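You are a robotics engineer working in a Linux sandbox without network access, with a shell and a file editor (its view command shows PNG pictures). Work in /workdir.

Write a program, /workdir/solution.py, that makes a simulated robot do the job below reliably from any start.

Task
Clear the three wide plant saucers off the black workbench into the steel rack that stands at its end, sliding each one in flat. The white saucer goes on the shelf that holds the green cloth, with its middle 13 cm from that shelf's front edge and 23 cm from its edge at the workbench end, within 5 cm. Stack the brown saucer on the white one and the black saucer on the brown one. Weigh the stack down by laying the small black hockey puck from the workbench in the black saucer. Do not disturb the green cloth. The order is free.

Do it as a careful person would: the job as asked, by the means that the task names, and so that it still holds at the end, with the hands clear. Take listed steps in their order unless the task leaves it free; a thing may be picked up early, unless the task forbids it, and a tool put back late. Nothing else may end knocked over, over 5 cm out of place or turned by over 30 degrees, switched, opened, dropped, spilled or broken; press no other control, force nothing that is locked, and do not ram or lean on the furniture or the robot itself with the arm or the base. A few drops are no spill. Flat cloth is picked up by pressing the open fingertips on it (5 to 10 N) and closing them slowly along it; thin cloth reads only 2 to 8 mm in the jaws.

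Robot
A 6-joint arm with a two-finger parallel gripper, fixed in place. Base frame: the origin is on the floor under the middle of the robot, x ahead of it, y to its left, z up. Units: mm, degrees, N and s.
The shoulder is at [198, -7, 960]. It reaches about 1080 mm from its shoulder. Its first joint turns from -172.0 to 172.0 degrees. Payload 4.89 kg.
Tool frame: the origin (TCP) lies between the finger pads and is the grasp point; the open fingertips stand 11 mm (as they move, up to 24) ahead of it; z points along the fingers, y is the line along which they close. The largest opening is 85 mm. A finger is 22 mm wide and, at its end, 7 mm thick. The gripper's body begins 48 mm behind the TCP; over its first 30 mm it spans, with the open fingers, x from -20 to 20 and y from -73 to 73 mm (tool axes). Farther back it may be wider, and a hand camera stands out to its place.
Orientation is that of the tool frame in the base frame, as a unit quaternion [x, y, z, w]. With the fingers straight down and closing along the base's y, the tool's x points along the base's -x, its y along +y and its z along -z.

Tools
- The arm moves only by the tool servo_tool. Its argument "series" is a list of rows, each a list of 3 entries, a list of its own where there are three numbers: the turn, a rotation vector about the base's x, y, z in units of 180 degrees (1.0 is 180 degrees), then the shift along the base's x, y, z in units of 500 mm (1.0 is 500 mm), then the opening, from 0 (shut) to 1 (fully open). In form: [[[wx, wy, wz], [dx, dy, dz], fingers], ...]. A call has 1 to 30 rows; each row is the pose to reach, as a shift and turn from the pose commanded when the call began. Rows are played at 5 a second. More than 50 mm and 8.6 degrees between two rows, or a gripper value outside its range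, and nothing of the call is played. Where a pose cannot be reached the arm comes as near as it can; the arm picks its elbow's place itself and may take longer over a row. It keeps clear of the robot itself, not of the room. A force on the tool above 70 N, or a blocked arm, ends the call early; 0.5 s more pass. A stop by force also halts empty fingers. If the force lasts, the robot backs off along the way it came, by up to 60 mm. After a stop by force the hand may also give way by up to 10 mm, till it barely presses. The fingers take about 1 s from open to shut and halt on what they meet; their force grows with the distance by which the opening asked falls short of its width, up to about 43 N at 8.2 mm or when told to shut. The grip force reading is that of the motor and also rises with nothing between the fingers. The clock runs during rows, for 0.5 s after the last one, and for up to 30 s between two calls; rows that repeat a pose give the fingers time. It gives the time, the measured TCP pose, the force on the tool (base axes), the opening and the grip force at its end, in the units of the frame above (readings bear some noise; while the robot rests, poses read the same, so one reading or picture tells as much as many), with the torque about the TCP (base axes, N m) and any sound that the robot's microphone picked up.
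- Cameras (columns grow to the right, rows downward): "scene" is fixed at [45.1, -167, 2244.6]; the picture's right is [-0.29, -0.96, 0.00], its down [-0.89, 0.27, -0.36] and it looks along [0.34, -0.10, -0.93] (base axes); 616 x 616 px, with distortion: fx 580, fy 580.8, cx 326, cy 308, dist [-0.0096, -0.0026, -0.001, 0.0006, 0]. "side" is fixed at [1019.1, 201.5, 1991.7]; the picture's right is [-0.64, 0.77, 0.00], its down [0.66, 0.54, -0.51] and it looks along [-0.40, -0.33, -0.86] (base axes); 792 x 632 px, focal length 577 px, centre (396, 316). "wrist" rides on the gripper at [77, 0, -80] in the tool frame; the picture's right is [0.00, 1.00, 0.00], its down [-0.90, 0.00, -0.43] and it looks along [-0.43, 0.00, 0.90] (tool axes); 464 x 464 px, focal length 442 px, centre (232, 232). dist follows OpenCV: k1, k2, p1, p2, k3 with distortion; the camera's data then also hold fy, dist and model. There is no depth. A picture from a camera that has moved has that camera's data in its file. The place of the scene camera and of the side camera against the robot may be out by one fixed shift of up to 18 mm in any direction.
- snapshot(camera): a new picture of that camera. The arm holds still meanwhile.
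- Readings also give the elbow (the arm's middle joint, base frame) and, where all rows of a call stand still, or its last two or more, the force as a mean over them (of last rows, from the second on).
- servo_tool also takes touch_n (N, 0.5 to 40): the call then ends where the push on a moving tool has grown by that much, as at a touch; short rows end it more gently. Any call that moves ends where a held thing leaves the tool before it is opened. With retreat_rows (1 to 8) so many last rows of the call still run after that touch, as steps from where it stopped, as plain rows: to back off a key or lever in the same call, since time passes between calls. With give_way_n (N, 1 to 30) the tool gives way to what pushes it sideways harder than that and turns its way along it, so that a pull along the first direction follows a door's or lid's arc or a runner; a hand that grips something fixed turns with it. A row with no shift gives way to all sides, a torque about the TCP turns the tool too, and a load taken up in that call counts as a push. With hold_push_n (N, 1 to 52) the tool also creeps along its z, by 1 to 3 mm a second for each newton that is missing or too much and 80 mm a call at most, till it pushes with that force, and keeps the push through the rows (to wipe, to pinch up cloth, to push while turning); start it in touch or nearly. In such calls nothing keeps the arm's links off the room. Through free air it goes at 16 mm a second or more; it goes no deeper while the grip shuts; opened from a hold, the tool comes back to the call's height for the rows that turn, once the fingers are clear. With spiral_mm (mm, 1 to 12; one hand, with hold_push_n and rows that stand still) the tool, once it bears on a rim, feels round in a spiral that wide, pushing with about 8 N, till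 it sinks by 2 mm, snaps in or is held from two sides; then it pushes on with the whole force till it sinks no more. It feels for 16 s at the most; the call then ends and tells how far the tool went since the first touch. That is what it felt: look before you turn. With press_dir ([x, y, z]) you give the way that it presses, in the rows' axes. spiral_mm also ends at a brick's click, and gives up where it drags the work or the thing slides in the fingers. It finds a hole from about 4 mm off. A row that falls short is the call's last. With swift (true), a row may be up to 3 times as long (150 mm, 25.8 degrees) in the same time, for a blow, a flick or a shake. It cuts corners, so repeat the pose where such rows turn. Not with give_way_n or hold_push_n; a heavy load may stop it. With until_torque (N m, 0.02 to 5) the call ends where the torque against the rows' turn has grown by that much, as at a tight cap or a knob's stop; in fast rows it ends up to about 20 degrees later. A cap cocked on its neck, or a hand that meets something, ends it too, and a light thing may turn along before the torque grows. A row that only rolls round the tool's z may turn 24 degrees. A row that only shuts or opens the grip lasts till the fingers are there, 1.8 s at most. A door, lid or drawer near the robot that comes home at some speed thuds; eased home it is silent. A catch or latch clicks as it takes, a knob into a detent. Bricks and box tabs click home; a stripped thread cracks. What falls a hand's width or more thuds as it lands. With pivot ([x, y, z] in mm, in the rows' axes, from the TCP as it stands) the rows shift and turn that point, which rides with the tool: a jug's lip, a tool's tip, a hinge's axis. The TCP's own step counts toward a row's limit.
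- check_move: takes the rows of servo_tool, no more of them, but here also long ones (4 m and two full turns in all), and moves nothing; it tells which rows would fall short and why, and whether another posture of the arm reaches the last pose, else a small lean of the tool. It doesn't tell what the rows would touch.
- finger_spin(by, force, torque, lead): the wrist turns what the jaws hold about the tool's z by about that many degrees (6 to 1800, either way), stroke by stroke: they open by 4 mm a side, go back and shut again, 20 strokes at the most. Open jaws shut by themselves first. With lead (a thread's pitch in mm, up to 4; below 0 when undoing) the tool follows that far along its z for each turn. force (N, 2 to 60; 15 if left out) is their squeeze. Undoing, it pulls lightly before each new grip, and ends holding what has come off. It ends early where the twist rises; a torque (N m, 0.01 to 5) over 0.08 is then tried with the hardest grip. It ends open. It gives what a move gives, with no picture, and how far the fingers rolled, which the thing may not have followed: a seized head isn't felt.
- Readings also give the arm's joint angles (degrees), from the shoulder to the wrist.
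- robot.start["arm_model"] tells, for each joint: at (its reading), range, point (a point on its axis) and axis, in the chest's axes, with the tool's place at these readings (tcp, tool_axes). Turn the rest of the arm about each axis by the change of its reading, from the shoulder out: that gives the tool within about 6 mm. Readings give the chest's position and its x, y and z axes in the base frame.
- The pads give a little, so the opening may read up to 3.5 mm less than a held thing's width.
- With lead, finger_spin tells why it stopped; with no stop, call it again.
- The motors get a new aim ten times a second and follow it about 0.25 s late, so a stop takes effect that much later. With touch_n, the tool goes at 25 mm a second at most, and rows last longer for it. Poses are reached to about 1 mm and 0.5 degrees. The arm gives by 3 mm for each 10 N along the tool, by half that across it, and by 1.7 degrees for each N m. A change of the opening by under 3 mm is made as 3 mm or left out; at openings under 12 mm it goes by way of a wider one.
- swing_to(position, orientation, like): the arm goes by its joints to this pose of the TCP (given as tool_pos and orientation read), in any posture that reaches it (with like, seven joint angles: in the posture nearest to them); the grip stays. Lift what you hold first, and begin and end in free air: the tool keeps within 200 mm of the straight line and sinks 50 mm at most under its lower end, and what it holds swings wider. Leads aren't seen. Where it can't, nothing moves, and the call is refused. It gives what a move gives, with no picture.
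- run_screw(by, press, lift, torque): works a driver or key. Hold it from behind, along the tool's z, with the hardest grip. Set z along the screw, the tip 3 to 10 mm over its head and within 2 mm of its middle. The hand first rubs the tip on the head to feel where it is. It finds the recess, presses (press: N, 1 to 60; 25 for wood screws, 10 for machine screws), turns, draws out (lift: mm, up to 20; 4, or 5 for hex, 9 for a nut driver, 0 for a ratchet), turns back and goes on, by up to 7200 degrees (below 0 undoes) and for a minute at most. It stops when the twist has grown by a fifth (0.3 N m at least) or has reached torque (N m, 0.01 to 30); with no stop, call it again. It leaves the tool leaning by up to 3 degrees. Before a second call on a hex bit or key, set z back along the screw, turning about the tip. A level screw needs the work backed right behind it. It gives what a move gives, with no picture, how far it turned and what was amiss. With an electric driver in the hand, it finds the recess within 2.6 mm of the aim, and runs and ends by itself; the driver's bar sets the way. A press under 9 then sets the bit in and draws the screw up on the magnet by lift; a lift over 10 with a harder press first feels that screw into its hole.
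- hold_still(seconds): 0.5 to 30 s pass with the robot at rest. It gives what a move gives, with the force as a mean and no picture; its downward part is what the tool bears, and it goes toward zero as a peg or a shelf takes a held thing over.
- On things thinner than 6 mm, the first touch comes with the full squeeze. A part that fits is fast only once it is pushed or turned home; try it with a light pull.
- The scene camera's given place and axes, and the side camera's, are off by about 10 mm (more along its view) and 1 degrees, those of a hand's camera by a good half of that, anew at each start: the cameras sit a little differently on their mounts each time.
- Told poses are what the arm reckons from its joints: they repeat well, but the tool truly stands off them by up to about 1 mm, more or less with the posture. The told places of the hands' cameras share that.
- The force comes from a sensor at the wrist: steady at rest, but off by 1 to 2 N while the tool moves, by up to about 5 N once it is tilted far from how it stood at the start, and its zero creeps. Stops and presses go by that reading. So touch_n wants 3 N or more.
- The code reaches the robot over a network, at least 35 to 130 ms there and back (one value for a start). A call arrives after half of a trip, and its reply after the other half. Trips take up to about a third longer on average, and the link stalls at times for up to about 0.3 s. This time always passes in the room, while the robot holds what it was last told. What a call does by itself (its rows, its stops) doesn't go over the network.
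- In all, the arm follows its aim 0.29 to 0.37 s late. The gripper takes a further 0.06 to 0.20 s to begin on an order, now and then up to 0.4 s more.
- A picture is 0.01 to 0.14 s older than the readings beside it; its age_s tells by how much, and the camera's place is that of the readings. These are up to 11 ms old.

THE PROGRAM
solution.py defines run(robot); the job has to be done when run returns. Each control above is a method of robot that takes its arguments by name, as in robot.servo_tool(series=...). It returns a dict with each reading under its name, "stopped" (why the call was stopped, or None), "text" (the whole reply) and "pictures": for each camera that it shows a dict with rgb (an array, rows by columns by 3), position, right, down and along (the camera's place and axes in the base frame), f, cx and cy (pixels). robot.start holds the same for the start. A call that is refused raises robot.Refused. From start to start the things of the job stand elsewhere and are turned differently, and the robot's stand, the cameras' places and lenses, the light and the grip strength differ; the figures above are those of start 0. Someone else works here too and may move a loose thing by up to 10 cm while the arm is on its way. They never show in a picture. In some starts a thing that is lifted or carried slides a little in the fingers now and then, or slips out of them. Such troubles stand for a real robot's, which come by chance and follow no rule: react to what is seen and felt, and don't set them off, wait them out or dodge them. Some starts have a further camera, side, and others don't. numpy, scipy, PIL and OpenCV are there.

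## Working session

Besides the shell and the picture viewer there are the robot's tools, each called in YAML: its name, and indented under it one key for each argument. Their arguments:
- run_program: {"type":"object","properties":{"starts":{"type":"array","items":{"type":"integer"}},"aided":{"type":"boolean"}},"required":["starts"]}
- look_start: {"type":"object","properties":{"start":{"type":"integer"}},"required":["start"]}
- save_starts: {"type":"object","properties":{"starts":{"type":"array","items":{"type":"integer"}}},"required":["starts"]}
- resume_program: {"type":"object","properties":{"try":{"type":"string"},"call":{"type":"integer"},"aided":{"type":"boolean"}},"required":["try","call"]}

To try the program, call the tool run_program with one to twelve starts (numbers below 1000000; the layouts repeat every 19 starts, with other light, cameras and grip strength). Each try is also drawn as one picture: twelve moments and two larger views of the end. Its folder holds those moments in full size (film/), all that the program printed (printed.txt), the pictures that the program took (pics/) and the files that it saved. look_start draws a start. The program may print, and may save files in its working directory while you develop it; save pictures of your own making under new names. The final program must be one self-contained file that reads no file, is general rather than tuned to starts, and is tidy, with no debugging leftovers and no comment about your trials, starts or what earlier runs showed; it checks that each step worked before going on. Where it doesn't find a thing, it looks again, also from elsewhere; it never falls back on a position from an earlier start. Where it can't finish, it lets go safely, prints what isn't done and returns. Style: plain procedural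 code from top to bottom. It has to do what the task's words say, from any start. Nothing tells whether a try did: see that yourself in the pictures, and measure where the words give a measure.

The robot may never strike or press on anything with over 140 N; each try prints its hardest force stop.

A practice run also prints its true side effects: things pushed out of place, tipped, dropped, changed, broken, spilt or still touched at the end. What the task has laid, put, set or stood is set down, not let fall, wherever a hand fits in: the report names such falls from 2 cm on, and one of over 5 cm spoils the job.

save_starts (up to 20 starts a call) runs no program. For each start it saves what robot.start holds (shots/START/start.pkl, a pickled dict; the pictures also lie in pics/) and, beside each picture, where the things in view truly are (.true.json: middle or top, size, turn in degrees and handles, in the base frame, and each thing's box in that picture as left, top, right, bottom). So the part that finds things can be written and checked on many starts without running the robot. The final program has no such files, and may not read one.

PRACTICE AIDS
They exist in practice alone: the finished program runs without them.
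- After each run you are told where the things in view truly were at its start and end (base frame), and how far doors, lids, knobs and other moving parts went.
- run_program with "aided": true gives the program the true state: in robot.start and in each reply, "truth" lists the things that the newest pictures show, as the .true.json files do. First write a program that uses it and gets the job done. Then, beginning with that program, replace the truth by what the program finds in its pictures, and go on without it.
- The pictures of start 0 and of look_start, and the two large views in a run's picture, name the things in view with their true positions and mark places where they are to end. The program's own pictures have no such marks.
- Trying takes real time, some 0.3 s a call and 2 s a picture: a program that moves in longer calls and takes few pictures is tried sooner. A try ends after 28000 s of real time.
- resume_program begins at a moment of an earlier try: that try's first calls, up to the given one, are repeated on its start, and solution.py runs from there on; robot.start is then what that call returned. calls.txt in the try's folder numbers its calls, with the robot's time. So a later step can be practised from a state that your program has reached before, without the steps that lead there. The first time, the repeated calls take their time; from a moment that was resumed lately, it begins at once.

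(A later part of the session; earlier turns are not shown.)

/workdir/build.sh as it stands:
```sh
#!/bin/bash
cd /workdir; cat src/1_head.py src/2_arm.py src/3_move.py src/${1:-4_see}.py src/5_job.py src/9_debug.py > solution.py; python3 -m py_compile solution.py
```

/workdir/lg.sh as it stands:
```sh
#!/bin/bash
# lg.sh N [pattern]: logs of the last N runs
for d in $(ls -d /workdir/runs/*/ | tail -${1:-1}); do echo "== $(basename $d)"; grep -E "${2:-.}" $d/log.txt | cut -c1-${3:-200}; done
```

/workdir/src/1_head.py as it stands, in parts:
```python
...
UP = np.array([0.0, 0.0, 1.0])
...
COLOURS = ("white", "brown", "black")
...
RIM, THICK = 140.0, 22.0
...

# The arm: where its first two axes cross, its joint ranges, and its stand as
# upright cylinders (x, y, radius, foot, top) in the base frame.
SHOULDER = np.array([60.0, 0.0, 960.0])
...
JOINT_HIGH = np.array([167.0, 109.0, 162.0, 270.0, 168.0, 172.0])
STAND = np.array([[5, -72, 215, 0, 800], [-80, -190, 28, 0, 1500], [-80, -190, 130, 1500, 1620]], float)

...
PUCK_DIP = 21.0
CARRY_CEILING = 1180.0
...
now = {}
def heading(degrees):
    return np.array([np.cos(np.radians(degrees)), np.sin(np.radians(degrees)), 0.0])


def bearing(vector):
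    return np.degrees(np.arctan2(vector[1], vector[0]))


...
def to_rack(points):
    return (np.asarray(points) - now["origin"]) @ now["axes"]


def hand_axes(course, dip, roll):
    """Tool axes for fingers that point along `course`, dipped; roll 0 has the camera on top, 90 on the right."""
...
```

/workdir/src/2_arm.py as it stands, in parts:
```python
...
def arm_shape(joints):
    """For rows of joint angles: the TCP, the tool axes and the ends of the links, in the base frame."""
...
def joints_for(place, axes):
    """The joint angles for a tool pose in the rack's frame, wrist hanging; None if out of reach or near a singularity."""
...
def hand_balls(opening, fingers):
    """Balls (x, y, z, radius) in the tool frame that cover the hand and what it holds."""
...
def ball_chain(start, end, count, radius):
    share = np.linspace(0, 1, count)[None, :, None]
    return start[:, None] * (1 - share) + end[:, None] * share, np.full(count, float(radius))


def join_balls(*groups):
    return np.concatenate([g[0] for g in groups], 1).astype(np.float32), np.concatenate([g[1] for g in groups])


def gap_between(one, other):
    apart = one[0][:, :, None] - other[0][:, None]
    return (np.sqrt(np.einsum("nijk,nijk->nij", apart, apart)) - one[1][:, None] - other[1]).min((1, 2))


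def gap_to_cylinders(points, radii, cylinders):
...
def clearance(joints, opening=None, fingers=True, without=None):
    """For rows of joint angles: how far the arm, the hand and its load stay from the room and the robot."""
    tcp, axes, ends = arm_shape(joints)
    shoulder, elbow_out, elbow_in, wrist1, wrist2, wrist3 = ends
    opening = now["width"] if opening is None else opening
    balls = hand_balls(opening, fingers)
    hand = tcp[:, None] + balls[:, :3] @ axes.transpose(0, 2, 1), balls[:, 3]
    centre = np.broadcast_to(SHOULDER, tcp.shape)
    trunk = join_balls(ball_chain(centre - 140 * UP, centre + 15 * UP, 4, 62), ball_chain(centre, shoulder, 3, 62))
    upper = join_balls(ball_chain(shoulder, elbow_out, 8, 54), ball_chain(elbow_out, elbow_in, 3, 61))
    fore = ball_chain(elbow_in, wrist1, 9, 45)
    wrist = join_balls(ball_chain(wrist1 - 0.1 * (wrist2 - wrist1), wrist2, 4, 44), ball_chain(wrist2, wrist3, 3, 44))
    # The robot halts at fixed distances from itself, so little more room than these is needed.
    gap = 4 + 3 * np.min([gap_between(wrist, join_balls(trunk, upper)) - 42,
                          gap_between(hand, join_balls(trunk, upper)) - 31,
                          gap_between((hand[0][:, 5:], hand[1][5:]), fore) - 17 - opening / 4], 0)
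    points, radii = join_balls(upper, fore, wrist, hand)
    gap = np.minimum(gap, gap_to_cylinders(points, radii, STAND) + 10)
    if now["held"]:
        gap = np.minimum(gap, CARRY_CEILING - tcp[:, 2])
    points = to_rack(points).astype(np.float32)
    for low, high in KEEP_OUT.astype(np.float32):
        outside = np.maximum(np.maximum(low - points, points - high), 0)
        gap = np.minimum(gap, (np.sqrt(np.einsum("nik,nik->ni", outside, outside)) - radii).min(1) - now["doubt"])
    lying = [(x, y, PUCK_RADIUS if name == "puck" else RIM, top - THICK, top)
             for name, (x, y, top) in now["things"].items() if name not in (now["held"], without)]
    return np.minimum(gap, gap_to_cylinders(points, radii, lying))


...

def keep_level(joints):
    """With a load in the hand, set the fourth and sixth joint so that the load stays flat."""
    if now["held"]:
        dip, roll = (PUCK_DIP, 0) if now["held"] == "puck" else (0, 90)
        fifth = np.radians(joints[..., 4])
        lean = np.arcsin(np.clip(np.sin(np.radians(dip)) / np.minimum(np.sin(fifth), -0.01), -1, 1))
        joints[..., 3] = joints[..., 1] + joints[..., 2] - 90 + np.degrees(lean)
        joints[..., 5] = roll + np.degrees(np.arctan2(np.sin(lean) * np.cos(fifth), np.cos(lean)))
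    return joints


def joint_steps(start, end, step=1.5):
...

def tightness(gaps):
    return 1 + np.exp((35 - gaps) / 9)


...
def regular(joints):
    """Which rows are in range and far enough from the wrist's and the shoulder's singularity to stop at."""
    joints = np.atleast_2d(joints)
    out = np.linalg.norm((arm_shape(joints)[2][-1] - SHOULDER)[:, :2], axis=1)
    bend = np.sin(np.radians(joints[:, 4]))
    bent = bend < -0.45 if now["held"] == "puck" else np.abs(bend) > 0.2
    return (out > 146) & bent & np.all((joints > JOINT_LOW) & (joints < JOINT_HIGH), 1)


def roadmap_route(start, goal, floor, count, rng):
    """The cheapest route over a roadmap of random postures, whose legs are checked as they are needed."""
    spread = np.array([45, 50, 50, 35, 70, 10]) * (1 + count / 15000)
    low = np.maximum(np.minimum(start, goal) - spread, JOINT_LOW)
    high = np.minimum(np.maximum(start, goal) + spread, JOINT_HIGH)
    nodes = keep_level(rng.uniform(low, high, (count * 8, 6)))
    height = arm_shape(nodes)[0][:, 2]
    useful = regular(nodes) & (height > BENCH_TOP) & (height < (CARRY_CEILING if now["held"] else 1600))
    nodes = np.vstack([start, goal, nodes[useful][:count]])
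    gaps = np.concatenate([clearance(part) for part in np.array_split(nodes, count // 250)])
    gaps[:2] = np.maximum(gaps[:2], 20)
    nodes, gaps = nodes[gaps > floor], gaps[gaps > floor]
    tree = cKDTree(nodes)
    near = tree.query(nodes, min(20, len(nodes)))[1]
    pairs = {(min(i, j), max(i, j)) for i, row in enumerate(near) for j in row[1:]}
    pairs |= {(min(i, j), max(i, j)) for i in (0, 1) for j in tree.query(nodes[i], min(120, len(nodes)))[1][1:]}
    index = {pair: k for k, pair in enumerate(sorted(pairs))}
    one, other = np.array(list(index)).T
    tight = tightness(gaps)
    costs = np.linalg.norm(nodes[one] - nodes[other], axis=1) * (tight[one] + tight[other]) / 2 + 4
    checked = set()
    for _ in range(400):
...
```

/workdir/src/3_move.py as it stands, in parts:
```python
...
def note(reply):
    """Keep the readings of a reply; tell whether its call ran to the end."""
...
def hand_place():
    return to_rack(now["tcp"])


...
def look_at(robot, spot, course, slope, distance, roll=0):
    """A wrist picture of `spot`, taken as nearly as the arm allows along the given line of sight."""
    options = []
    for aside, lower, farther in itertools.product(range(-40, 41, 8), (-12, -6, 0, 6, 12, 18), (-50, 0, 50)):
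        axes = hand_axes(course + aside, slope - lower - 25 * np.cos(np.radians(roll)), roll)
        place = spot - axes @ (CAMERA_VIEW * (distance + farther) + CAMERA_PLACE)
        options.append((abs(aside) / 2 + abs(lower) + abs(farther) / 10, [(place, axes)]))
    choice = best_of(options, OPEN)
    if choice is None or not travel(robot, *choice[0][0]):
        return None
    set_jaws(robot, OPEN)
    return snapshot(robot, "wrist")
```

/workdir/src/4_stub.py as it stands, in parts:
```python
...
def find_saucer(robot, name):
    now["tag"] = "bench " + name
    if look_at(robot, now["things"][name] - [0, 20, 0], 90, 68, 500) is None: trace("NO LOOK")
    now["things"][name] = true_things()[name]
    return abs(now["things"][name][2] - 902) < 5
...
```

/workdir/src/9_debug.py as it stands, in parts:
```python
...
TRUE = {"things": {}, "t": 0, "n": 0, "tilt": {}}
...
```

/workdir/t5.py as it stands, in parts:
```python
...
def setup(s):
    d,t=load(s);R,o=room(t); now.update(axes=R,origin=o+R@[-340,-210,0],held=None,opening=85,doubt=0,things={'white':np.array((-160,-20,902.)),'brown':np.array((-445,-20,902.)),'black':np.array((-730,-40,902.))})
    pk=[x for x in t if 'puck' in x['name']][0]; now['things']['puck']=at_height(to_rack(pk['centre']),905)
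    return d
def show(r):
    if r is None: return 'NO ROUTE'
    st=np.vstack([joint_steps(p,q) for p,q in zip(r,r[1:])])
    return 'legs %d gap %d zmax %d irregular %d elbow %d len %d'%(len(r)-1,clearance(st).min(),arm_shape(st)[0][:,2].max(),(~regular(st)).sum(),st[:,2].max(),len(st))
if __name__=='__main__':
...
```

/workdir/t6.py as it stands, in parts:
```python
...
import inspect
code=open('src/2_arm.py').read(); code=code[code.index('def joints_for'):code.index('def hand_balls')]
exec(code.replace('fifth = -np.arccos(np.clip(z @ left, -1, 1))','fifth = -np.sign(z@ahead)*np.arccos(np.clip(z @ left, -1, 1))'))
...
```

```bash
cd /workdir && cat t9.py | head -60; cat src/x_exp.py | head -70; nproc
```

```text
exec(open('t5.py').read().split("if __name__")[0])
import pickle,glob
np.set_printoptions(precision=0)
setup(8)
def balls_of(q):
    tcp, axes, ends = arm_shape(np.array(q,float))
    shoulder, elbow_out, elbow_in, wrist1, wrist2, wrist3 = ends
    balls = hand_balls(85, True)
    hand = tcp[:, None] + balls[:, :3] @ axes.transpose(0, 2, 1), balls[:, 3]
    upper = join_balls(ball_chain(shoulder, elbow_out, 8, 54), ball_chain(elbow_out, elbow_in, 3, 61))
    fore = ball_chain(elbow_in, wrist1, 9, 45)
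    wrist = join_balls(ball_chain(wrist1 - 0.1 * (wrist2 - wrist1), wrist2, 4, 44), ball_chain(wrist2, wrist3, 3, 44))
    return join_balls(upper,fore,wrist,hand)
lim,ok=[[27.4,-41.3,138.6,7.2,-93.8,89.8]],[]
for steps,k,why in pickle.load(open(sorted(glob.glob('runs/*/probe.pkl'))[-1],'rb')):
    if k is None: ok.append(steps[-1])
    else: lim.append((steps[k]+steps[k-1])/2)
for s in range(19): d,_=load(s); ok.append(np.delete(d['joint angles'],2))
L,O=balls_of(lim),balls_of(ok)
def cyl(p): return [[p[0],p[1],p[2],0,p[6]+50],[p[3],p[4],p[5],p[6],1700]]
def res(p): return np.concatenate([gap_to_cylinders(L[0].astype(float),L[1],cyl(p))-35,np.minimum(gap_to_cylinders(O[0].astype(float),O[1],cyl(p))-35,0)])
best=None
rng=np.random.default_rng(0)
for i in range(40):
    r=least_squares(res,np.array([-80,-190,28,-80,-190,100,1500.])+rng.normal(0,25,7),loss='soft_l1',f_scale=5,diff_step=1e-3)
    if best is None or r.cost<best.cost: best=r
print(best.x,best.cost); print(res(best.x))
for q in ([8.5,-37,96,-31,-127,90],[2,-46,113,-23,-121,90]): print([gap_to_cylinders(*balls_of([q]),[c]) for c in cyl(best.x)])

import re
def rows_for(steps):
    tcp, axes, _ = arm_shape(steps)
    turns = (Rotation.from_matrix(axes) * now["turn"].inv()).as_rotvec(degrees=True)
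    return [[(t / 180).tolist(), (s / 500).tolist(), now["opening"] / OPEN] for t, s in zip(turns, tcp - now["tcp"])]
def run(robot):
    now.update(held=None, opening=OPEN, things={}, doubt=0)
    note(robot.start)
    now["axes"], now["origin"] = TRUE["axes"], TRUE["origin"]
    now["things"] = true_things()
    out = []
    for home, end in ((np.array([-5, -15, 110, -10, -90, 60.]), 75), (np.array([-62, -15, 110, -10, -90, 60.]), -150)):
        if end < 0: home[0] = -5
        trace(follow(robot, find_route(now["joints"], home, 0)), now["joints"], arm_shape(now["joints"])[0][0] - now["tcp"])
        for j2, j3 in [(-41, 138), (-30, 140), (-20, 130), (-45, 115), (-37, 96), (-25, 90), (-15, 80), (-25, 70), (-10, 55), (0, 60), (0, 85), (10, 100), (10, 140), (-10, 110)]:
            a = np.array([-5 if end > 0 else -45, j2, j3, np.clip(j2 + j3 - 120, -55, 90), -90, 60]); b = a.copy(); b[0] = end
            steps = np.vstack([np.linspace(home, a, 4)[1:], np.linspace(a, b, 28)[1:]])
            t = robot.check_move(series=rows_for(steps))["text"]
            m = re.search(r"\(row (\d+): ([^;]*)", t)
            k = int(m[1]) - 1 if m else None
            out.append((steps, k, m and m[2]))
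            trace(j2, j3, k, m and steps[k][0], m and m[2][-20:])
    import pickle; pickle.dump(out, open("probe.pkl", "wb"))
2
```

```bash
cd /workdir && python3 - <<'E'
import re
h=open('src/1_head.py').read()
h=h.replace("[-80, -190, 28, 0, 1500], [-80, -190, 130, 1500, 1620]]","[-115, -198, 60, 0, 1500], [-90, -193, 95, 1500, 1620]]")
open('src/1_head.py','w').write(h)
a=open('src/2_arm.py').read()
a=a.replace('''    if now["held"]:
        gap = np.minimum(gap, CARRY_CEILING - tcp[:, 2])
''','''    # The wrist stays ahead of the first axis, out of the shoulder's singularity.
    gap = np.minimum(gap, np.cross(UP, wrist3 - SHOULDER)[:, None] @ (shoulder - SHOULDER)[..., None]).ravel() if False else gap
    gap = np.minimum(gap, np.cross(wrist3 - SHOULDER, shoulder - SHOULDER)[:, 2] / 138 - 50)
    if now["held"]:
        gap = np.minimum(gap, CARRY_CEILING - tcp[:, 2])
''').replace('''    gap = np.minimum(gap, np.cross(UP, wrist3 - SHOULDER)[:, None] @ (shoulder - SHOULDER)[..., None]).ravel() if False else gap
''','')
a=a.replace('''        dip, roll = (PUCK_DIP, 0) if now["held"] == "puck" else (0, 90)
        fifth''','''        folded = np.clip((-152 - joints[..., 4]) / 10, 0, 1)
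        dip, roll = (PUCK_DIP, 0) if now["held"] == "puck" else (8 * folded, 90)
        fifth''')
a=a.replace('''    """Which rows are in range and far enough from the wrist's and the shoulder's singularity to stop at."""
    joints = np.atleast_2d(joints)
    out = np.linalg.norm((arm_shape(joints)[2][-1] - SHOULDER)[:, :2], axis=1)
''','''    """Which rows are in range and far enough from the wrist's singularity to stop at."""
    joints = np.atleast_2d(joints)
''').replace("return (out > 146) & bent &","return bent &")
open('src/2_arm.py','w').write(a)
E
time python3 t5.py 11 8 0 16
```

```text
layout 11
   white 85/72 [-160.  -52.] [28, 41, 40, 40] land 42 [214.  53.] [27, 31, 29, 68] NO ROUTE 3.6s
   brown 102/102 [-445.  -48.] [22, 45, 44, 47] land 45 [220.  69.] [29, 21, 40, 65] NO ROUTE 3.7s
   black 108/108 [-730.  -52.] [22, 41, 44, 46] land 48 [213.  78.] [27, 22, 45, 63] NO ROUTE 4.7s
   puck 80 [41, 13, 36] land 72 [20, 35, 35] legs 5 gap 20 zmax 1132 irregular 0 elbow 129 len 108
layout 8
   white 54/54 [-160.  -68.] [22, 79, 38, 41] land 51 [212.  64.] [27, 37, 52, 54] legs 4 gap 24 zmax 1068 irregular 0 elbow 150 len 78 1.5s
   brown 87/87 [-445.  -45.] [22, 96, 44, 47] land 51 [216.  77.] [27, 23, 58, 58] legs 4 gap 24 zmax 1095 irregular 0 elbow 151 len 84 1.4s
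   black 90/90 [-730.  -44.] [22, 41, 44, 46] land 51 [216.  77.] [27, 27, 58, 58] legs 4 gap 15 zmax 1111 irregular 0 elbow 140 len 107 1.6s
   puck 55 [15, 13, 14] land 72 [21, 35, 29] legs 4 gap 12 zmax 1131 irregular 0 elbow 109 len 86
layout 0
   white 63/63 [-160.  -59.] [22, 40, 42, 44] land 51 [212.  64.] [27, 37, 63, 63] legs 5 gap 20 zmax 1087 irregular 0 elbow 153 len 111 1.4s
   brown 90/90 [-445.  -44.] [22, 61, 43, 46] land 51 [216.  77.] [27, 23, 64, 74] legs 4 gap 24 zmax 1100 irregular 0 elbow 145 len 106 1.7s
   black 99/99 [-730.  -47.] [22, 44, 44, 47] land 51 [216.  77.] [27, 27, 66, 75] legs 4 gap 13 zmax 1110 irregular 0 elbow 145 len 130 2.0s
   puck 70 [41, 13, 25] land 72 [20, 35, 51] legs 6 gap 20 zmax 1132 irregular 0 elbow 117 len 95
layout 16
   white 57/57 [-160.  -65.] [22, 74, 39, 42] land 75 [218.  85.] [27, 44, 94, 97] legs 5 gap 21 zmax 1091 irregular 0 elbow 150 len 112 1.4s
   brown 90/90 [-445.  -44.] [22, 98, 44, 46] land 75 [217.  82.] [26, 45, 97, 99] legs 4 gap 24 zmax 1106 irregular 0 elbow 149 len 121 1.7s
   black 93/93 [-730.  -45.] [22, 41, 44, 47] land 75 [217.  82.] [26, 45, 97, 95] legs 4 gap 14 zmax 1110 irregular 0 elbow 142 len 139 1.7s
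   puck 65 [41, 13, 20] land 75 [21, 35, 74] legs 6 gap 21 zmax 1143 irregular 0 elbow 110 len 107
real	0m29.441s
user	0m29.387s
sys	0m0.160s
```

```bash
cd /workdir && cat > t10.py <<'E'
exec(open('t5.py').read().split("if __name__")[0])
setup(11)
now.update(held='white',opening=0,width=22)
def parts(q):
    tcp, axes, ends = arm_shape(q)
    shoulder, elbow_out, elbow_in, wrist1, wrist2, wrist3 = ends
    opening=22
    balls = hand_balls(opening, True)
    hand = tcp[:, None] + balls[:, :3] @ axes.transpose(0, 2, 1), balls[:, 3]
    centre = np.broadcast_to(SHOULDER, tcp.shape)
    trunk = join_balls(ball_chain(centre - 140 * UP, centre + 15 * UP, 4, 62), ball_chain(centre, shoulder, 3, 62))
    upper = join_balls(ball_chain(shoulder, elbow_out, 8, 54), ball_chain(elbow_out, elbow_in, 3, 61))
    fore = ball_chain(elbow_in, wrist1, 9, 45)
    wrist = join_balls(ball_chain(wrist1 - 0.1 * (wrist2 - wrist1), wrist2, 4, 44), ball_chain(wrist2, wrist3, 3, 44))
    g=[4+3*x[0] for x in [gap_between(wrist, join_balls(trunk, upper)) - 42, gap_between(hand, join_balls(trunk, upper)) - 31, gap_between((hand[0][:, 5:], hand[1][5:]), fore) - 17 - opening / 4]]
    points, radii = join_balls(upper, fore, wrist, hand)
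    g+=[gap_to_cylinders(points, radii, [c])[0]+10 for c in STAND]
    g+=[np.cross(wrist3 - SHOULDER, shoulder - SHOULDER)[0, 2] / 138 - 50]
    return np.array(g),clearance(q)[0]
for z in (1030,1100,1160):
  for c,course in [((-160,-52),72),((-160,-120),60),((-100,-160),45),((-40,-170),35),((20,-170),30),((90,-150),25),((150,-100),25),((200,-30),30),((214,53),42)]:
    q=joints_for(np.array([*c,z])-heading(course)*121,hand_axes(course,0,90))
    print(z,c,course,q,q is not None and parts(keep_level(q)))
print(to_rack(np.array([-115,-198,0])),bearing(now['axes'].T@[1,0,0]))
E
python3 t10.py
```

```text
1030 (-160, -52) 72 [  -2.  -22.  147.   35. -151.   90.] (array([ 96., 111.,  51., 116., 101., 132., 114.]), np.float64(19.632286071777344))
1030 (-160, -120) 60 None False
1030 (-100, -160) 45 None False
1030 (-40, -170) 35 None False
1030 (20, -170) 30 None False
1030 (90, -150) 25 None False
1030 (150, -100) 25 [ -51.  -22.  147.   35. -149.   90.] (array([ 86., 101.,  53., 116., 122., 224., 111.]), np.float64(5.910144805908203))
1030 (200, -30) 30 [ -69.  -19.  145.   36. -126.   90.] (array([130., 134., 116., 116., 142., 232., 127.]), np.float64(22.19582748413086))
1030 (214, 53) 42 [ -81.  -16.  143.   38. -102.   90.] (array([184., 181., 234., 116., 106., 224., 146.]), np.float64(29.427207946777344))
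1100 (-160, -52) 72 [  -2.  -29.  139.   20. -151.   90.] (array([207., 226.,  51., 116., 104., 155., 114.]), np.float64(19.632286071777344))
1100 (-160, -120) 60 None False
1100 (-100, -160) 45 None False
1100 (-40, -170) 35 None False
1100 (20, -170) 30 None False
1100 (90, -150) 25 None False
1100 (150, -100) 25 [ -51.  -29.  139.   19. -149.   90.] (array([199., 218.,  53., 116., 122., 249., 111.]), np.float64(5.910144805908203))
1100 (200, -30) 30 [ -69.  -26.  137.   21. -126.   90.] (array([237., 245., 116., 116., 142., 244., 127.]), np.float64(22.19582748413086))
1100 (214, 53) 42 [ -81.  -23.  136.   23. -102.   90.] (array([282., 285., 234., 116., 106., 232., 146.]), np.float64(32.96589660644531))
1160 (-160, -52) 72 [  -2.  -32.  131.    9. -151.   90.] (array([322., 340.,  51., 116., 108., 167., 114.]), np.float64(19.632286071777344))
1160 (-160, -120) 60 None False
1160 (-100, -160) 45 None False
1160 (-40, -170) 35 None False
1160 (20, -170) 30 None False
1160 (90, -150) 25 None False
1160 (150, -100) 25 [ -51.  -32.  131.    9. -149.   90.] (array([315., 333.,  53., 116., 122., 231., 111.]), np.float64(5.910144805908203))
1160 (200, -30) 30 [ -69.  -29.  130.   10. -126.   90.] (array([345., 352., 116., 116., 142., 221., 127.]), np.float64(20.000000000000227))
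1160 (214, 53) 42 [ -81.  -26.  128.   12. -102.   90.] (array([381., 378., 234., 116., 106., 207., 146.]), np.float64(20.0))
[ 201. -411.    0.] 135.0
```

```bash
cd /workdir && cat >> t10.py <<'E'
print()
rng=np.random.default_rng(0)
Q=keep_level(rng.uniform([-90,-60,100,0,-168,0],[30,0,162,0,-140,0],(60000,6)))
tcp,axes,ends=arm_shape(Q)
ok=(tcp[:,2]>950)&(tcp[:,2]<1180); Q=Q[ok]; tcp=tcp[ok]; axes=axes[ok]
c=to_rack(tcp+axes[:,:,2]*121)-to_rack(SHOULDER)
b=np.degrees(np.arctan2(c[:,1],c[:,0]))
g=np.concatenate([clearance(p) for p in np.array_split(Q,100)])
for lo in range(60,110,5):
    m=(b>=lo)&(b<lo+5)
    k=np.flatnonzero(m)[g[m].argmax()]
    print(lo,Q[k],tcp[k,2].round(),parts(Q[k]),(g[m]>12).sum(),m.sum(),regular(Q[k]))
E
python3 t10.py | tail -10
```

```text
60 [ -37.  -49.  144.    5. -151.   90.] 1106.0 (array([ 48.,  74.,  47., 117.,  86., 291.,  21.]), np.float64(16.42967414855957)) 9 1433 [ True]
65 [ -25.  -49.  142.   -3. -155.   95.] 1111.0 (array([ 69.,  93.,  20., 116., 103., 276.,  11.]), np.float64(10.640249252319336)) 0 1403 [ True]
70 [ -22.  -48.  144.   -0. -155.   96.] 1093.0 (array([ 31.,  55.,  18., 116., 112., 281.,  13.]), np.float64(4.595937728881836)) 0 1442 [ True]
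75 [ -35.  -20.  138.   29. -143.   90.] 1073.0 (array([251., 264.,  62., 117., 175., 183., 151.]), np.float64(6.061563491821289)) 0 1368 [ True]
80 [ -34.  -18.  137.   29. -145.   90.] 1075.0 (array([277., 290.,  59., 117., 174., 176., 159.]), np.float64(6.605581283569336)) 0 1463 [ True]
85 [   1.  -49.  136.  -13. -157.  100.] 1141.0 (array([143., 168.,   5., 116., 107., 238.,   2.]), np.float64(2.0827392651449728)) 0 1457 [ True]
90 [   2.  -48.  144.   -1. -155.   96.] 1095.0 (array([ 35.,  58.,  18., 116., 103., 251.,  11.]), np.float64(11.263129776963964)) 0 1372 [ True]
95 [ -19.   -0.  116.   26. -145.   90.] 1114.0 (array([639., 652.,  58., 116., 159., 142., 300.]), np.float64(44.42085647583008)) 34 1399 [ True]
100 [ -14.   -2.  126.   34. -143.   90.] 1063.0 (array([528., 537.,  64., 116., 154., 139., 260.]), np.float64(63.68300138635229)) 272 1358 [ True]
105 [ -11.   -7.  130.   33. -140.   90.] 1070.0 (array([448., 457.,  69., 116., 137., 130., 226.]), np.float64(68.8528795862921)) 497 1354 [ True]
```

```bash
cd /workdir && python3 - <<'E'
a=open('src/2_arm.py').read()
a=a.replace('''        folded = np.clip((-152 - joints[..., 4]) / 10, 0, 1)
        dip, roll = (PUCK_DIP, 0) if now["held"] == "puck" else (8 * folded, 90)
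        fifth = np.radians(joints[..., 4])
        lean = np.arcsin(np.clip(np.sin(np.radians(dip)) / np.minimum(np.sin(fifth), -0.01), -1, 1))
''','''        fifth = np.radians(joints[..., 4])
        if now["held"] == "puck":
            roll, lean = 0, np.arcsin(np.clip(np.sin(np.radians(PUCK_DIP)) / np.minimum(np.sin(fifth), -0.01), -1, 1))
        else:
            # A hand that is folded far back dips a little, to pass under the forearm.
            roll, lean = 90, np.radians(np.interp(joints[..., 4], [-165, -153], [-40, 0]))
''')
a=a.replace("np.cross(wrist3 - SHOULDER, shoulder - SHOULDER)[:, 2] / 138 - 50)","np.cross(wrist3 - SHOULDER, shoulder - SHOULDER)[:, 2] / 138 - 30)")
open('src/2_arm.py','w').write(a)
E
sed -i 's#/ 138 - 50#/ 138 - 30#' t10.py; python3 t10.py | tail -10 | head -7
```

```text
60 [ -33.  -53.  143.    0. -152.   90.] 1115.0 (array([ 51.,  73.,  44., 117.,  82., 290.,  23.]), np.float64(22.819305419921875)) 15 1414 [ True]
65 [ -25.  -49.  142.   -4. -155.   96.] 1110.0 (array([ 66.,  91.,  19., 116., 101., 276.,  29.]), np.float64(12.67704963684082)) 1 1381 [ True]
70 [ -16.  -51.  134.  -17. -156.   99.] 1159.0 (array([170., 195.,  10., 116., 112., 243.,  13.]), np.float64(10.37455504804764)) 0 1445 [ True]
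75 [ -14.  -53.  138.  -11. -155.   95.] 1139.0 (array([115., 141.,  22., 116., 129., 261.,  11.]), np.float64(8.527719497680664)) 0 1402 [ True]
80 [  -8.  -54.  142.   -9. -155.   96.] 1114.0 (array([ 51.,  77.,  19., 116., 133., 272.,   7.]), np.float64(7.0381583393236085)) 0 1445 [ True]
85 [  -1.  -52.  137.  -13. -155.   98.] 1141.0 (array([126., 153.,  15., 116., 113., 248.,  10.]), np.float64(9.599874869410044)) 0 1466 [ True]
90 [   2.  -48.  144.   -2. -155.   97.] 1093.0 (array([ 31.,  54.,  17., 116., 103., 251.,  29.]), np.float64(15.352806091308594)) 2 1357 [ True]
```

```bash
cd /workdir && python3 - <<'E'
a=open('src/2_arm.py').read()
a=a.replace('''            # A hand that is folded far back dips a little, to pass under the forearm.
            roll, lean = 90, np.radians(np.interp(joints[..., 4], [-165, -153], [-40, 0]))
''','''            # Tucked in beside the first axis, the hand tips up a little to get a saucer round the rack's post.
            upper, fore = np.radians([joints[..., 1], joints[..., 1] + joints[..., 2]])
            roll, lean = 90, np.arcsin(np.clip((75 - 425 * np.sin(upper) - 392 * np.sin(fore)) / 125, 0, 0.7))
''')
open('src/2_arm.py','w').write(a)
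E
sed -i 's/\[-90,-60,100,0,-168,0\]/[-90,-75,100,0,-168,0]/' t10.py; python3 t10.py | tail -10 | head -7; python3 t5.py 11
```

```text
60 [ -32.  -52.  145.   12. -156.   82.] 1118.0 (array([ 38.,  63.,  22., 117.,  74., 298.,  41.]), np.float64(21.854465183139553)) 19 1268 [ True]
65 [ -16.  -54.  145.   14. -162.   78.] 1118.0 (array([ 36.,  62.,  13., 116., 103., 292.,  40.]), np.float64(12.810853485409538)) 2 1228 [ True]
70 [ -16.  -52.  140.    6. -161.   83.] 1150.0 (array([138., 163.,  11., 116., 113., 267.,  42.]), np.float64(9.158035278320312)) 0 1225 [ True]
75 [ -10.  -53.  143.   11. -163.   79.] 1133.0 (array([ 82., 109.,   7., 116., 123., 277.,  40.]), np.float64(6.775671324881671)) 0 1188 [ True]
80 [  -1.  -54.  139.    9. -163.   76.] 1167.0 (array([163., 189.,   8., 116., 114., 256.,  39.]), np.float64(5.901004791259766)) 0 1215 [ True]
85 [   4.  -54.  141.   10. -162.   78.] 1152.0 (array([124., 151.,  11., 116.,  99., 260.,  39.]), np.float64(10.332666397094727)) 0 1216 [ True]
90 [   4.  -53.  145.   12. -159.   81.] 1120.0 (array([ 44.,  70.,  20., 116.,  97., 268.,  41.]), np.float64(11.21464729309082)) 0 1200 [ True]
layout 11
   white 85/72 [-160.  -52.] [28, 41, 40, 40] land 42 [214.  53.] [27, 31, 29, 68] NO ROUTE 4.3s
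   brown 102/102 [-445.  -48.] [22, 45, 44, 47] land 45 [220.  69.] [29, 21, 40, 65] NO ROUTE 4.5s
   black 108/108 [-730.  -52.] [22, 41, 44, 46] land 48 [213.  78.] [27, 22, 45, 63] NO ROUTE 5.4s
   puck 80 [41, 13, 36] land 72 [20, 35, 35] legs 5 gap 20 zmax 1133 irregular 0 elbow 132 len 107
```

```bash
cd /workdir && cat > t11.py <<'E'
exec(open('t10.py').read().split("for z in")[0])
from scipy.optimize import minimize
def mk(a1,p,lean):
    q=np.array([a1,p[0],p[1],0,p[2],0.]); l=np.radians(lean); f=np.radians(q[4])
    q[3]=q[1]+q[2]-90+lean; q[5]=90+np.degrees(np.arctan2(np.sin(l)*np.cos(f),np.cos(l))); return q
for lean in (-60,-45,-30,-15,0,15,30,45,60):
    f=lambda p:-clearance([mk(a,p,lean) for a in range(-36,12,3)]).min()
    r=min((minimize(f,x0,method='Nelder-Mead',options=dict(maxfev=250)) for x0 in ([-52+-lean/10,141,-155],[-45-lean/8,135,-150],[-58,140,-152])),key=lambda r:r.fun)
    q=mk(-10,r.x,lean); t,ax,_=arm_shape(q)
    print(lean,r.x,'gap %.0f'%-r.fun,'z %.0f dip %.0f'%(t[0,2],np.degrees(-np.arcsin(ax[0,2,2]))),parts(q)[0])
E
python3 t11.py
```

```text
-60 [ -31.  120. -130.] gap 56 z 1122 dip 42 [305. 258. 132. 116. 135. 181.  56.]
-45 [ -38.  135. -150.] gap 29 z 1090 dip 21 [121.  99.  29. 116. 137. 215.  29.]
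-30 [ -44.  140. -152.] gap 16 z 1081 dip 13 [ 57.  59.  16. 116. 138. 246.  16.]
-15 [ -50.  137. -154.] gap 10 z 1129 dip 6 [119. 138.  14. 116. 138. 251.  10.]
0 [ -55.  138. -158.] gap 12 z 1152 dip -0 [129. 155.  14. 116. 126. 258.  12.]
15 [ -54.  141. -164.] gap 7 z 1153 dip -4 [129. 156.   7. 116. 115. 270.  42.]
30 [ -58.  148. -140.] gap -12 z 1177 dip -19 [ 43.  54.   2. 116. 139. 305.  53.]
45 [ -57.  155. -132.] gap -12 z 1192 dip -32 [ -3.   1.  18. 116. 139. 319.  72.]
60 [ -27.  159. -136.] gap -12 z 1176 dip -37 [ -7. 169. -11. 116. 128. 165. 156.]
```

```bash
cd /workdir && python3 - <<'E'
a=open('src/2_arm.py').read()
i=a.index('def keep_level'); j=a.index('def tightness')
a=a[:i]+'''def keep_level(joints, tipping=False):
    """Set the fourth and sixth joint so that a load stays flat; with `tipping`, a saucer keeps its forward tilt."""
    if now["held"]:
        dip, roll = (PUCK_DIP, 0) if now["held"] == "puck" else (0, 90)
        fifth, hanging = np.radians(joints[..., 4]), joints[..., 1] + joints[..., 2] - 90
        if dip or not tipping:
            lean = np.arcsin(np.clip(np.sin(np.radians(dip)) / np.minimum(np.sin(fifth), -0.01), -1, 1))
            joints[..., 3] = hanging + np.degrees(lean)
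        lean = np.radians(joints[..., 3] - hanging)
        joints[..., 5] = roll + np.degrees(np.arctan2(np.sin(lean) * np.cos(fifth), np.cos(lean)))
    return joints


def joint_steps(start, end, step=1.5):
    return keep_level(np.linspace(start, end, int(np.abs(end - start).max() / step) + 2), tipping=True)


'''+a[j:]
a=a.replace('''    nodes = np.vstack([start, goal, nodes[useful][:count]])
''','''    nodes = np.vstack([start, goal, nodes[useful][:count]])
    if count > 1500:
        # Where the robot stands close to the rack, a saucer only gets round the post with the arm tucked in.
        tucked = np.array([[first, *TUCKED] for first in range(-90, 60, 6)], float)
        nodes = np.vstack([nodes, keep_level(tucked, tipping=True)])
''')
a=a.replace('''        gap = np.minimum(gap, CARRY_CEILING - tcp[:, 2])
''','''        gap = np.minimum(gap, CARRY_CEILING - tcp[:, 2])
    if now["held"] in COLOURS:
        # A saucer enters the rack flat.
        x, y, _ = to_rack(tcp + axes[:, :, 2] * (RIM - 12)).T
        gap = np.minimum(gap, np.max([-x, 30 - RIM - y, 80 - 1200 * np.abs(axes[:, 2, 2])], 0))
''')
open('src/2_arm.py','w').write(a)
h=open('src/1_head.py').read()
h=h.replace("STAND = ","TUCKED = (-38, 135, -38, -150, 0)\nSTAND = ")
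h=h.replace("its joint ranges, and its stand as\n# upright cylinders","its joint ranges, its most compact\n# posture (from the second joint on) and its stand as upright cylinders\n#")
open('src/1_head.py','w').write(h)
E
sed -i "s/elbow %d len %d'%(/elbow %d len %d dip %d'%(/; s/st\[:,2\].max(),len(st))/st[:,2].max(),len(st),np.degrees(np.abs(arm_shape(st)[1][:,2,2]).max()))/" t5.py; python3 t5.py 11 1 3 2 7
```

```text
layout 11
   white 85/72 [-160.  -52.] [28, 41, 40, 40] land 42 [214.  53.] [27, 31, 29, 68] legs 7 gap 14 zmax 1137 irregular 0 elbow 154 len 153 dip 20 2.7s
   brown 102/102 [-445.  -48.] [22, 45, 44, 47] land 45 [220.  69.] [29, 21, 40, 65] legs 5 gap 23 zmax 1129 irregular 0 elbow 140 len 156 dip 20 2.9s
   black 108/108 [-730.  -52.] [22, 41, 44, 46] land 48 [213.  78.] [27, 22, 45, 63] legs 6 gap 12 zmax 1112 irregular 0 elbow 141 len 172 dip 20 3.4s
   puck 80 [41, 13, 36] land 72 [20, 35, 35] legs 5 gap 20 zmax 1133 irregular 0 elbow 132 len 107 dip 20
layout 1
   white 69/69 [-160.  -54.] [22, 84, 43, 46] land 75 [218.  85.] [27, 44, 79, 79] legs 5 gap 17 zmax 1079 irregular 0 elbow 152 len 120 dip 0 1.7s
   brown 90/90 [-445.  -44.] [22, 69, 43, 46] land 75 [217.  82.] [26, 45, 79, 79] legs 4 gap 24 zmax 1086 irregular 0 elbow 152 len 117 dip 0 1.9s
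   black 96/96 [-730.  -46.] [22, 43, 44, 47] land 75 [217.  82.] [26, 44, 79, 79] legs 5 gap 14 zmax 1112 irregular 0 elbow 151 len 147 dip 0 2.0s
   puck 90 [41, 13, 53] land 78 [21, 35, 74] legs 6 gap 21 zmax 1132 irregular 0 elbow 109 len 99 dip 20
layout 3
   white 63/63 [-160.  -59.] [22, 77, 42, 44] land 75 [218.  85.] [27, 44, 79, 79] legs 5 gap 20 zmax 1095 irregular 0 elbow 150 len 120 dip 0 1.4s
   brown 90/90 [-445.  -44.] [22, 80, 44, 46] land 75 [217.  82.] [26, 45, 79, 79] legs 5 gap 24 zmax 1110 irregular 0 elbow 149 len 125 dip 0 1.7s
   black 96/96 [-730.  -46.] [22, 43, 44, 47] land 75 [217.  82.] [26, 45, 79, 79] legs 4 gap 14 zmax 1117 irregular 0 elbow 146 len 136 dip 0 1.9s
   puck 85 [41, 13, 44] land 75 [21, 35, 74] legs 5 gap 21 zmax 1134 irregular 0 elbow 114 len 99 dip 20
layout 2
   white 59/59 [-160.  -62.] [22, 73, 41, 43] land 51 [212.  64.] [27, 37, 72, 72] legs 4 gap 23 zmax 1078 irregular 0 elbow 150 len 91 dip 0 1.8s
   brown 90/90 [-445.  -44.] [22, 98, 43, 46] land 54 [219.  76.] [27, 29, 63, 62] legs 4 gap 24 zmax 1094 irregular 0 elbow 152 len 89 dip 0 1.5s
   black 93/93 [-730.  -45.] [22, 43, 44, 47] land 51 [216.  77.] [27, 27, 66, 75] legs 4 gap 14 zmax 1115 irregular 0 elbow 140 len 111 dip 0 1.8s
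   puck 65 [41, 13, 26] land 72 [19, 35, 42] legs 5 gap 19 zmax 1136 irregular 0 elbow 109 len 87 dip 20
layout 7
   white 51/51 [-160.  -71.] [22, 32, 37, 40] land 42 [214.  53.] [27, 31, 62, 63] legs 4 gap 24 zmax 1071 irregular 0 elbow 154 len 83 dip 0 1.6s
   brown 87/87 [-445.  -45.] [22, 57, 44, 47] land 45 [220.  69.] [29, 21, 54, 54] legs 4 gap 24 zmax 1105 irregular 0 elbow 150 len 97 dip 0 1.6s
   black 93/93 [-730.  -45.] [22, 37, 44, 47] land 48 [213.  78.] [27, 22, 47, 48] legs 5 gap 14 zmax 1109 irregular 0 elbow 144 len 117 dip 0 1.9s
   puck 85 [41, 13, 35] land 69 [19, 34, 25] legs 4 gap 19 zmax 1135 irregular 0 elbow 115 len 81 dip 20
```

```bash
cd /workdir && sed -i 's/(-12, -6, 0, 6, 12, 18), (-50, 0, 50)/range(-24, 19, 6), (-100, -50, 0, 50, 100)/' src/3_move.py && sed -i 's/- \[0, 20, 0\], 90, 68, 500)/- [0, 20, 0], 90, 74, 500)/' src/4_stub.py && ./build.sh 4_stub
```

```text
(no output)
```

run_program:
  starts: [30]
  aided: true

```text
start 30: the program ran to its end; ended at 214 s after 100 calls; force stops 0; side effects: plant saucer is still touched; picture: runs/013_start30/film.png
truly, at the start (base frame, mm): plant saucer middle [417.0, -219.0, 891.0], turned 45.0 degrees; car care rack third shelf top [226.0, -735.0, 980.0], turned -135.0 degrees; plant saucer middle [619.0, -18.0, 891.0], turned 45.0 degrees; plant saucer middle [806.0, 198.0, 891.0], turned 45.0 degrees; hockey puck middle [770.0, -322.0, 893.0], turned 151.0 degrees; glass cloth middle [120.0, -824.0, 983.0], its own corners [[116.0, -959.0, 983.0], [251.0, -832.0, 984.0], [125.0, -696.0, 983.0], [-10.0, -822.0, 983.0]], 100% lying open
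truly, at the end (base frame, mm): plant saucer middle [200.0, -547.0, 991.0], turned 14.0 degrees; car care rack third shelf top [226.0, -735.0, 980.0], turned -135.0 degrees; plant saucer middle [596.0, 3.0, 935.0], turned 44.0 degrees; plant saucer middle [806.0, 198.0, 891.0], turned 45.0 degrees; hockey puck middle [770.0, -322.0, 893.0], turned 151.0 degrees; glass cloth middle [120.0, -824.0, 983.0], its own corners [[116.0, -959.0, 983.0], [251.0, -832.0, 984.0], [125.0, -696.0, 983.0], [-10.0, -822.0, 983.0]], 100% lying open; glove dryer switch middle [469.0, -363.0, 916.0], turned to -0.0 degrees (shut 0.0, open 50.0)
truly, parts that move: glove dryer switch turns from 0 (shut) to 50 (open) degrees: -0 at the start, -0 to -0 on the way, -0 at the end; inflator switch turns from 0 (shut) to 50 (open) degrees: -0 at the start, -0 to -0 on the way, -0 at the end
```

```bash
cd /workdir && ./lg.sh 1 . 220 | head -50
```

```text
== 013_start30
4 13s rackend [ -67.6 -146.2 1350.1]
6 16s rackfront [   6.7 -145.8 1379.4]
8 19s cal [-113.5 -247.4 1236.8]
11 28s cal [-544.9 -211.9 1225.3]
13 31s cal [-487.3 -231.8 1396.7]
15 35s pinch white [-159.9  -19.8  902. ] (([-159.9,  -51.9,  902. ]), (72.0), (85.75))
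18 42s drag touch [-0.4  0.5  0.4]
20 46s   #moved white servo_tool [-159.9  -19.8  902. ] -> [-159.9  -52.3  902. ] tilt 0 hand [-162.3  -82.9  925.4]
24 53s pinch white [-159.9  -53.8  902. ] (([-159.9,  -53.8,  902. ]), (72.0), (85.75))
29 72s pinched [ 0.6 -0.1  0.2] 21.8 [  -2.1   11.3  156.8   77.3 -150.7   90.9]
30 74s landing white 42.0 (([ 213.6,   52.7, 1002. ]), (42.0))
33 85s   #tilt white servo_tool 21 at [ -60.9 -161.2 1056. ] rel [  1.6  -0.3 130.2] w 21.8
33 85s   #in hand white servo_tool [  0.   -0.9 121.2] -> [  1.6  -0.3 130.2] at [ -60.9 -161.2 1056. ] tilt 21 w 21.8 None
35 90s   #tilt white servo_tool 0 at [ 173.8 -193.8 1145. ] rel [  2.    0.  130.3] w 21.8
38 97s   #in hand white servo_tool [  1.6  -0.3 130.2] -> [  3.6  -0.3 133.7] at [ 225.4   58.7 1013. ] tilt 1 w 21.4 None
39 99s landed [ 0.5 -0.   0.2] 42.0
45 112s push white [ 225.4   58.7 1002. ] [ 230.  130. 1002.] [ 0.6  0.7 -0.3]
51 125s off route True [ -62.2  -31.5  102.7  -40.9 -115.1    9.8] [-132.2  -38.8  132.7  -10.7  -46.6   71.4] 0.0
52 126s off route True [ -62.2  -31.5  102.7  -40.9 -115.1    9.8] [-132.2  -38.7  132.7  -10.7  -46.6   71.4] 0.0
53 127s off route True [ -62.2  -31.5  102.7  -40.9 -115.1    9.8] [-132.2  -38.7  132.7  -10.7  -46.6   71.4] 0.0
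54 128s off route True [ -62.2  -31.5  102.7  -40.9 -115.1    9.8] [-132.2  -38.7  132.7  -10.7  -46.6   71.4] 0.0
54 128s NO LOOK
54 128s push white [ 225.4   58.7 1002. ] [ 230.  130. 1002.] [ 0.6  0.7 -0.3]
58 132s off route True [ -62.2  -31.5  102.7  -40.9 -115.1    9.8] [-130.4  -38.8  127.8  -15.6  -48.2   69.8] 0.0
61 139s push white [ 225.4   58.7 1002. ] [ 230.  130. 1002.] [ 0.6  0.7 -0.3]
67 152s off route True [ -62.2  -31.5  102.7  -40.9 -115.1    9.8] [-132.   -38.1  136.    -7.5  -47.6   72.2] 0.0
68 153s off route True [ -62.2  -31.5  102.7  -40.9 -115.1    9.8] [-132.   -38.1  136.    -7.5  -47.6   72.2] 0.0
69 154s off route True [ -62.2  -31.5  102.7  -40.9 -115.1    9.8] [-132.   -38.1  136.    -7.5  -47.6   72.2] 0.0
70 155s off route True [ -62.2  -31.5  102.7  -40.9 -115.1    9.8] [-132.   -38.1  136.    -7.5  -47.6   72.2] 0.0
70 155s NO LOOK
70 155s push white [ 225.4   58.7 1002. ] [ 230.  130. 1002.] [ 0.6  0.7 -0.3]
74 159s off route True [ -62.2  -31.5  102.7  -40.9 -115.1    9.8] [-132.   -38.6  132.8  -11.1  -47.5   72.2] 0.0
75 160s off route True [ -62.2  -31.5  102.7  -40.9 -115.1    9.8] [-132.   -38.6  132.8  -11.2  -47.5   72.2] 0.0
76 160s off route True [ -62.2  -31.5  102.7  -40.9 -115.1    9.8] [-132.   -38.6  132.8  -11.2  -47.5   72.2] 0.0
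77 161s off route True [ -62.2  -31.5  102.7  -40.9 -115.1    9.8] [-132.   -38.6  132.8  -11.2  -47.5   72.2] 0.0
77 161s NO LOOK
77 161s push white [ 225.4   58.7 1002. ] [ 230.  130. 1002.] [ 0.6  0.7 -0.3]
80 164s seated False
84 176s pinch brown [-444.9  -19.1  902. ] (([-444.9,  -48.3,  902. ]), (102.0), (102.0))
87 183s drag touch [-0.1  0.4  0.4]
89 187s   #moved brown servo_tool [-444.9  -19.1  902. ] -> [-443.5  -50.2  902. ] tilt 0 hand [-444.1  -79.8  925.8]
93 193s pinch brown [-443.5  -50.2  902. ] (([-443.5,  -50.2,  902. ]), (102.0), (102.0))
99 212s pinched [ 0.3 -0.3  0.1] 21.8 [  14.9   19.7  140.8   70.7 -137.7   89.9]
100 214s landing brown 42.0 None
100 214s STUCK
100 214s END {'white': [225, 59, 1002], 'brown': [-443, -50, 946], 'black': [-730, -40, 902], 'puck': [-337, 303, 906]} cpu 9.7
```

```bash
cd /workdir && sed -n 44,54p runs/013_start30/calls.txt | cut -c1-260; ls runs/013_start30 runs/013_start30/film
```

```text
44 112.0 s servo_tool
45 112.1 s snapshot
46 115.0 s servo_tool
47 120.5 s servo_tool
48 122.0 s servo_tool
49 122.9 s servo_tool
50 124.2 s servo_tool
51 125.0 s servo_tool
52 125.9 s servo_tool
53 126.8 s servo_tool
54 127.7 s servo_tool
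runs/013_start30:
calls.txt
data.pkl
film
film.png
log.txt
pics
printed.txt
solution.py

runs/013_start30/film:
00_0s.png
01_19s.png
02_35s.png
03_53s.png
04_72s.png
05_85s.png
06_103s.png
07_115s.png
08_136s.png
09_168s.png
10_190s.png
11_214s.png
```

View /workdir/runs/013_start30/film.png

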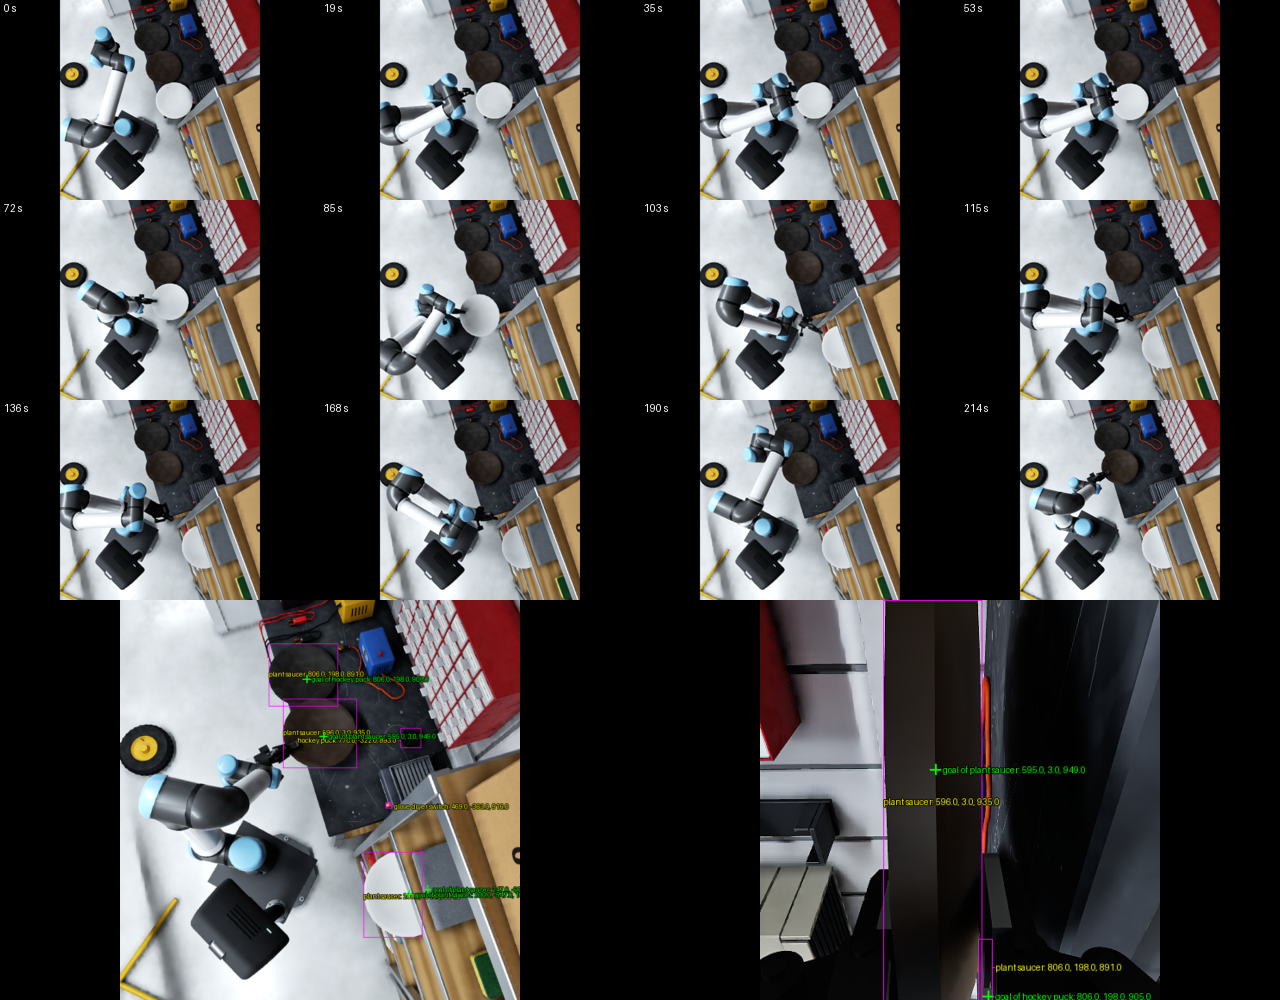

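```bash
cd /workdir && cat > src/x_exp.py <<'E'

def run(robot):
    now.update(held=None, opening=0, things={}, doubt=0)
    note(robot.start)
    print(robot.start["text"][:900])
    now["axes"], now["origin"] = TRUE["axes"], TRUE["origin"]
    print(hand_place(), now["joints"], clearance(now["joints"]))
    r = robot.servo_tool(series=[[[0,0,0],[0,0,-0.02*k],0] for k in (1,2,3)])
    print(r["text"][:700])
E
cat src/1_head.py src/2_arm.py src/3_move.py src/4_stub.py src/5_job.py src/x_exp.py src/9_debug.py > solution.py
```

```text
(no output)
```

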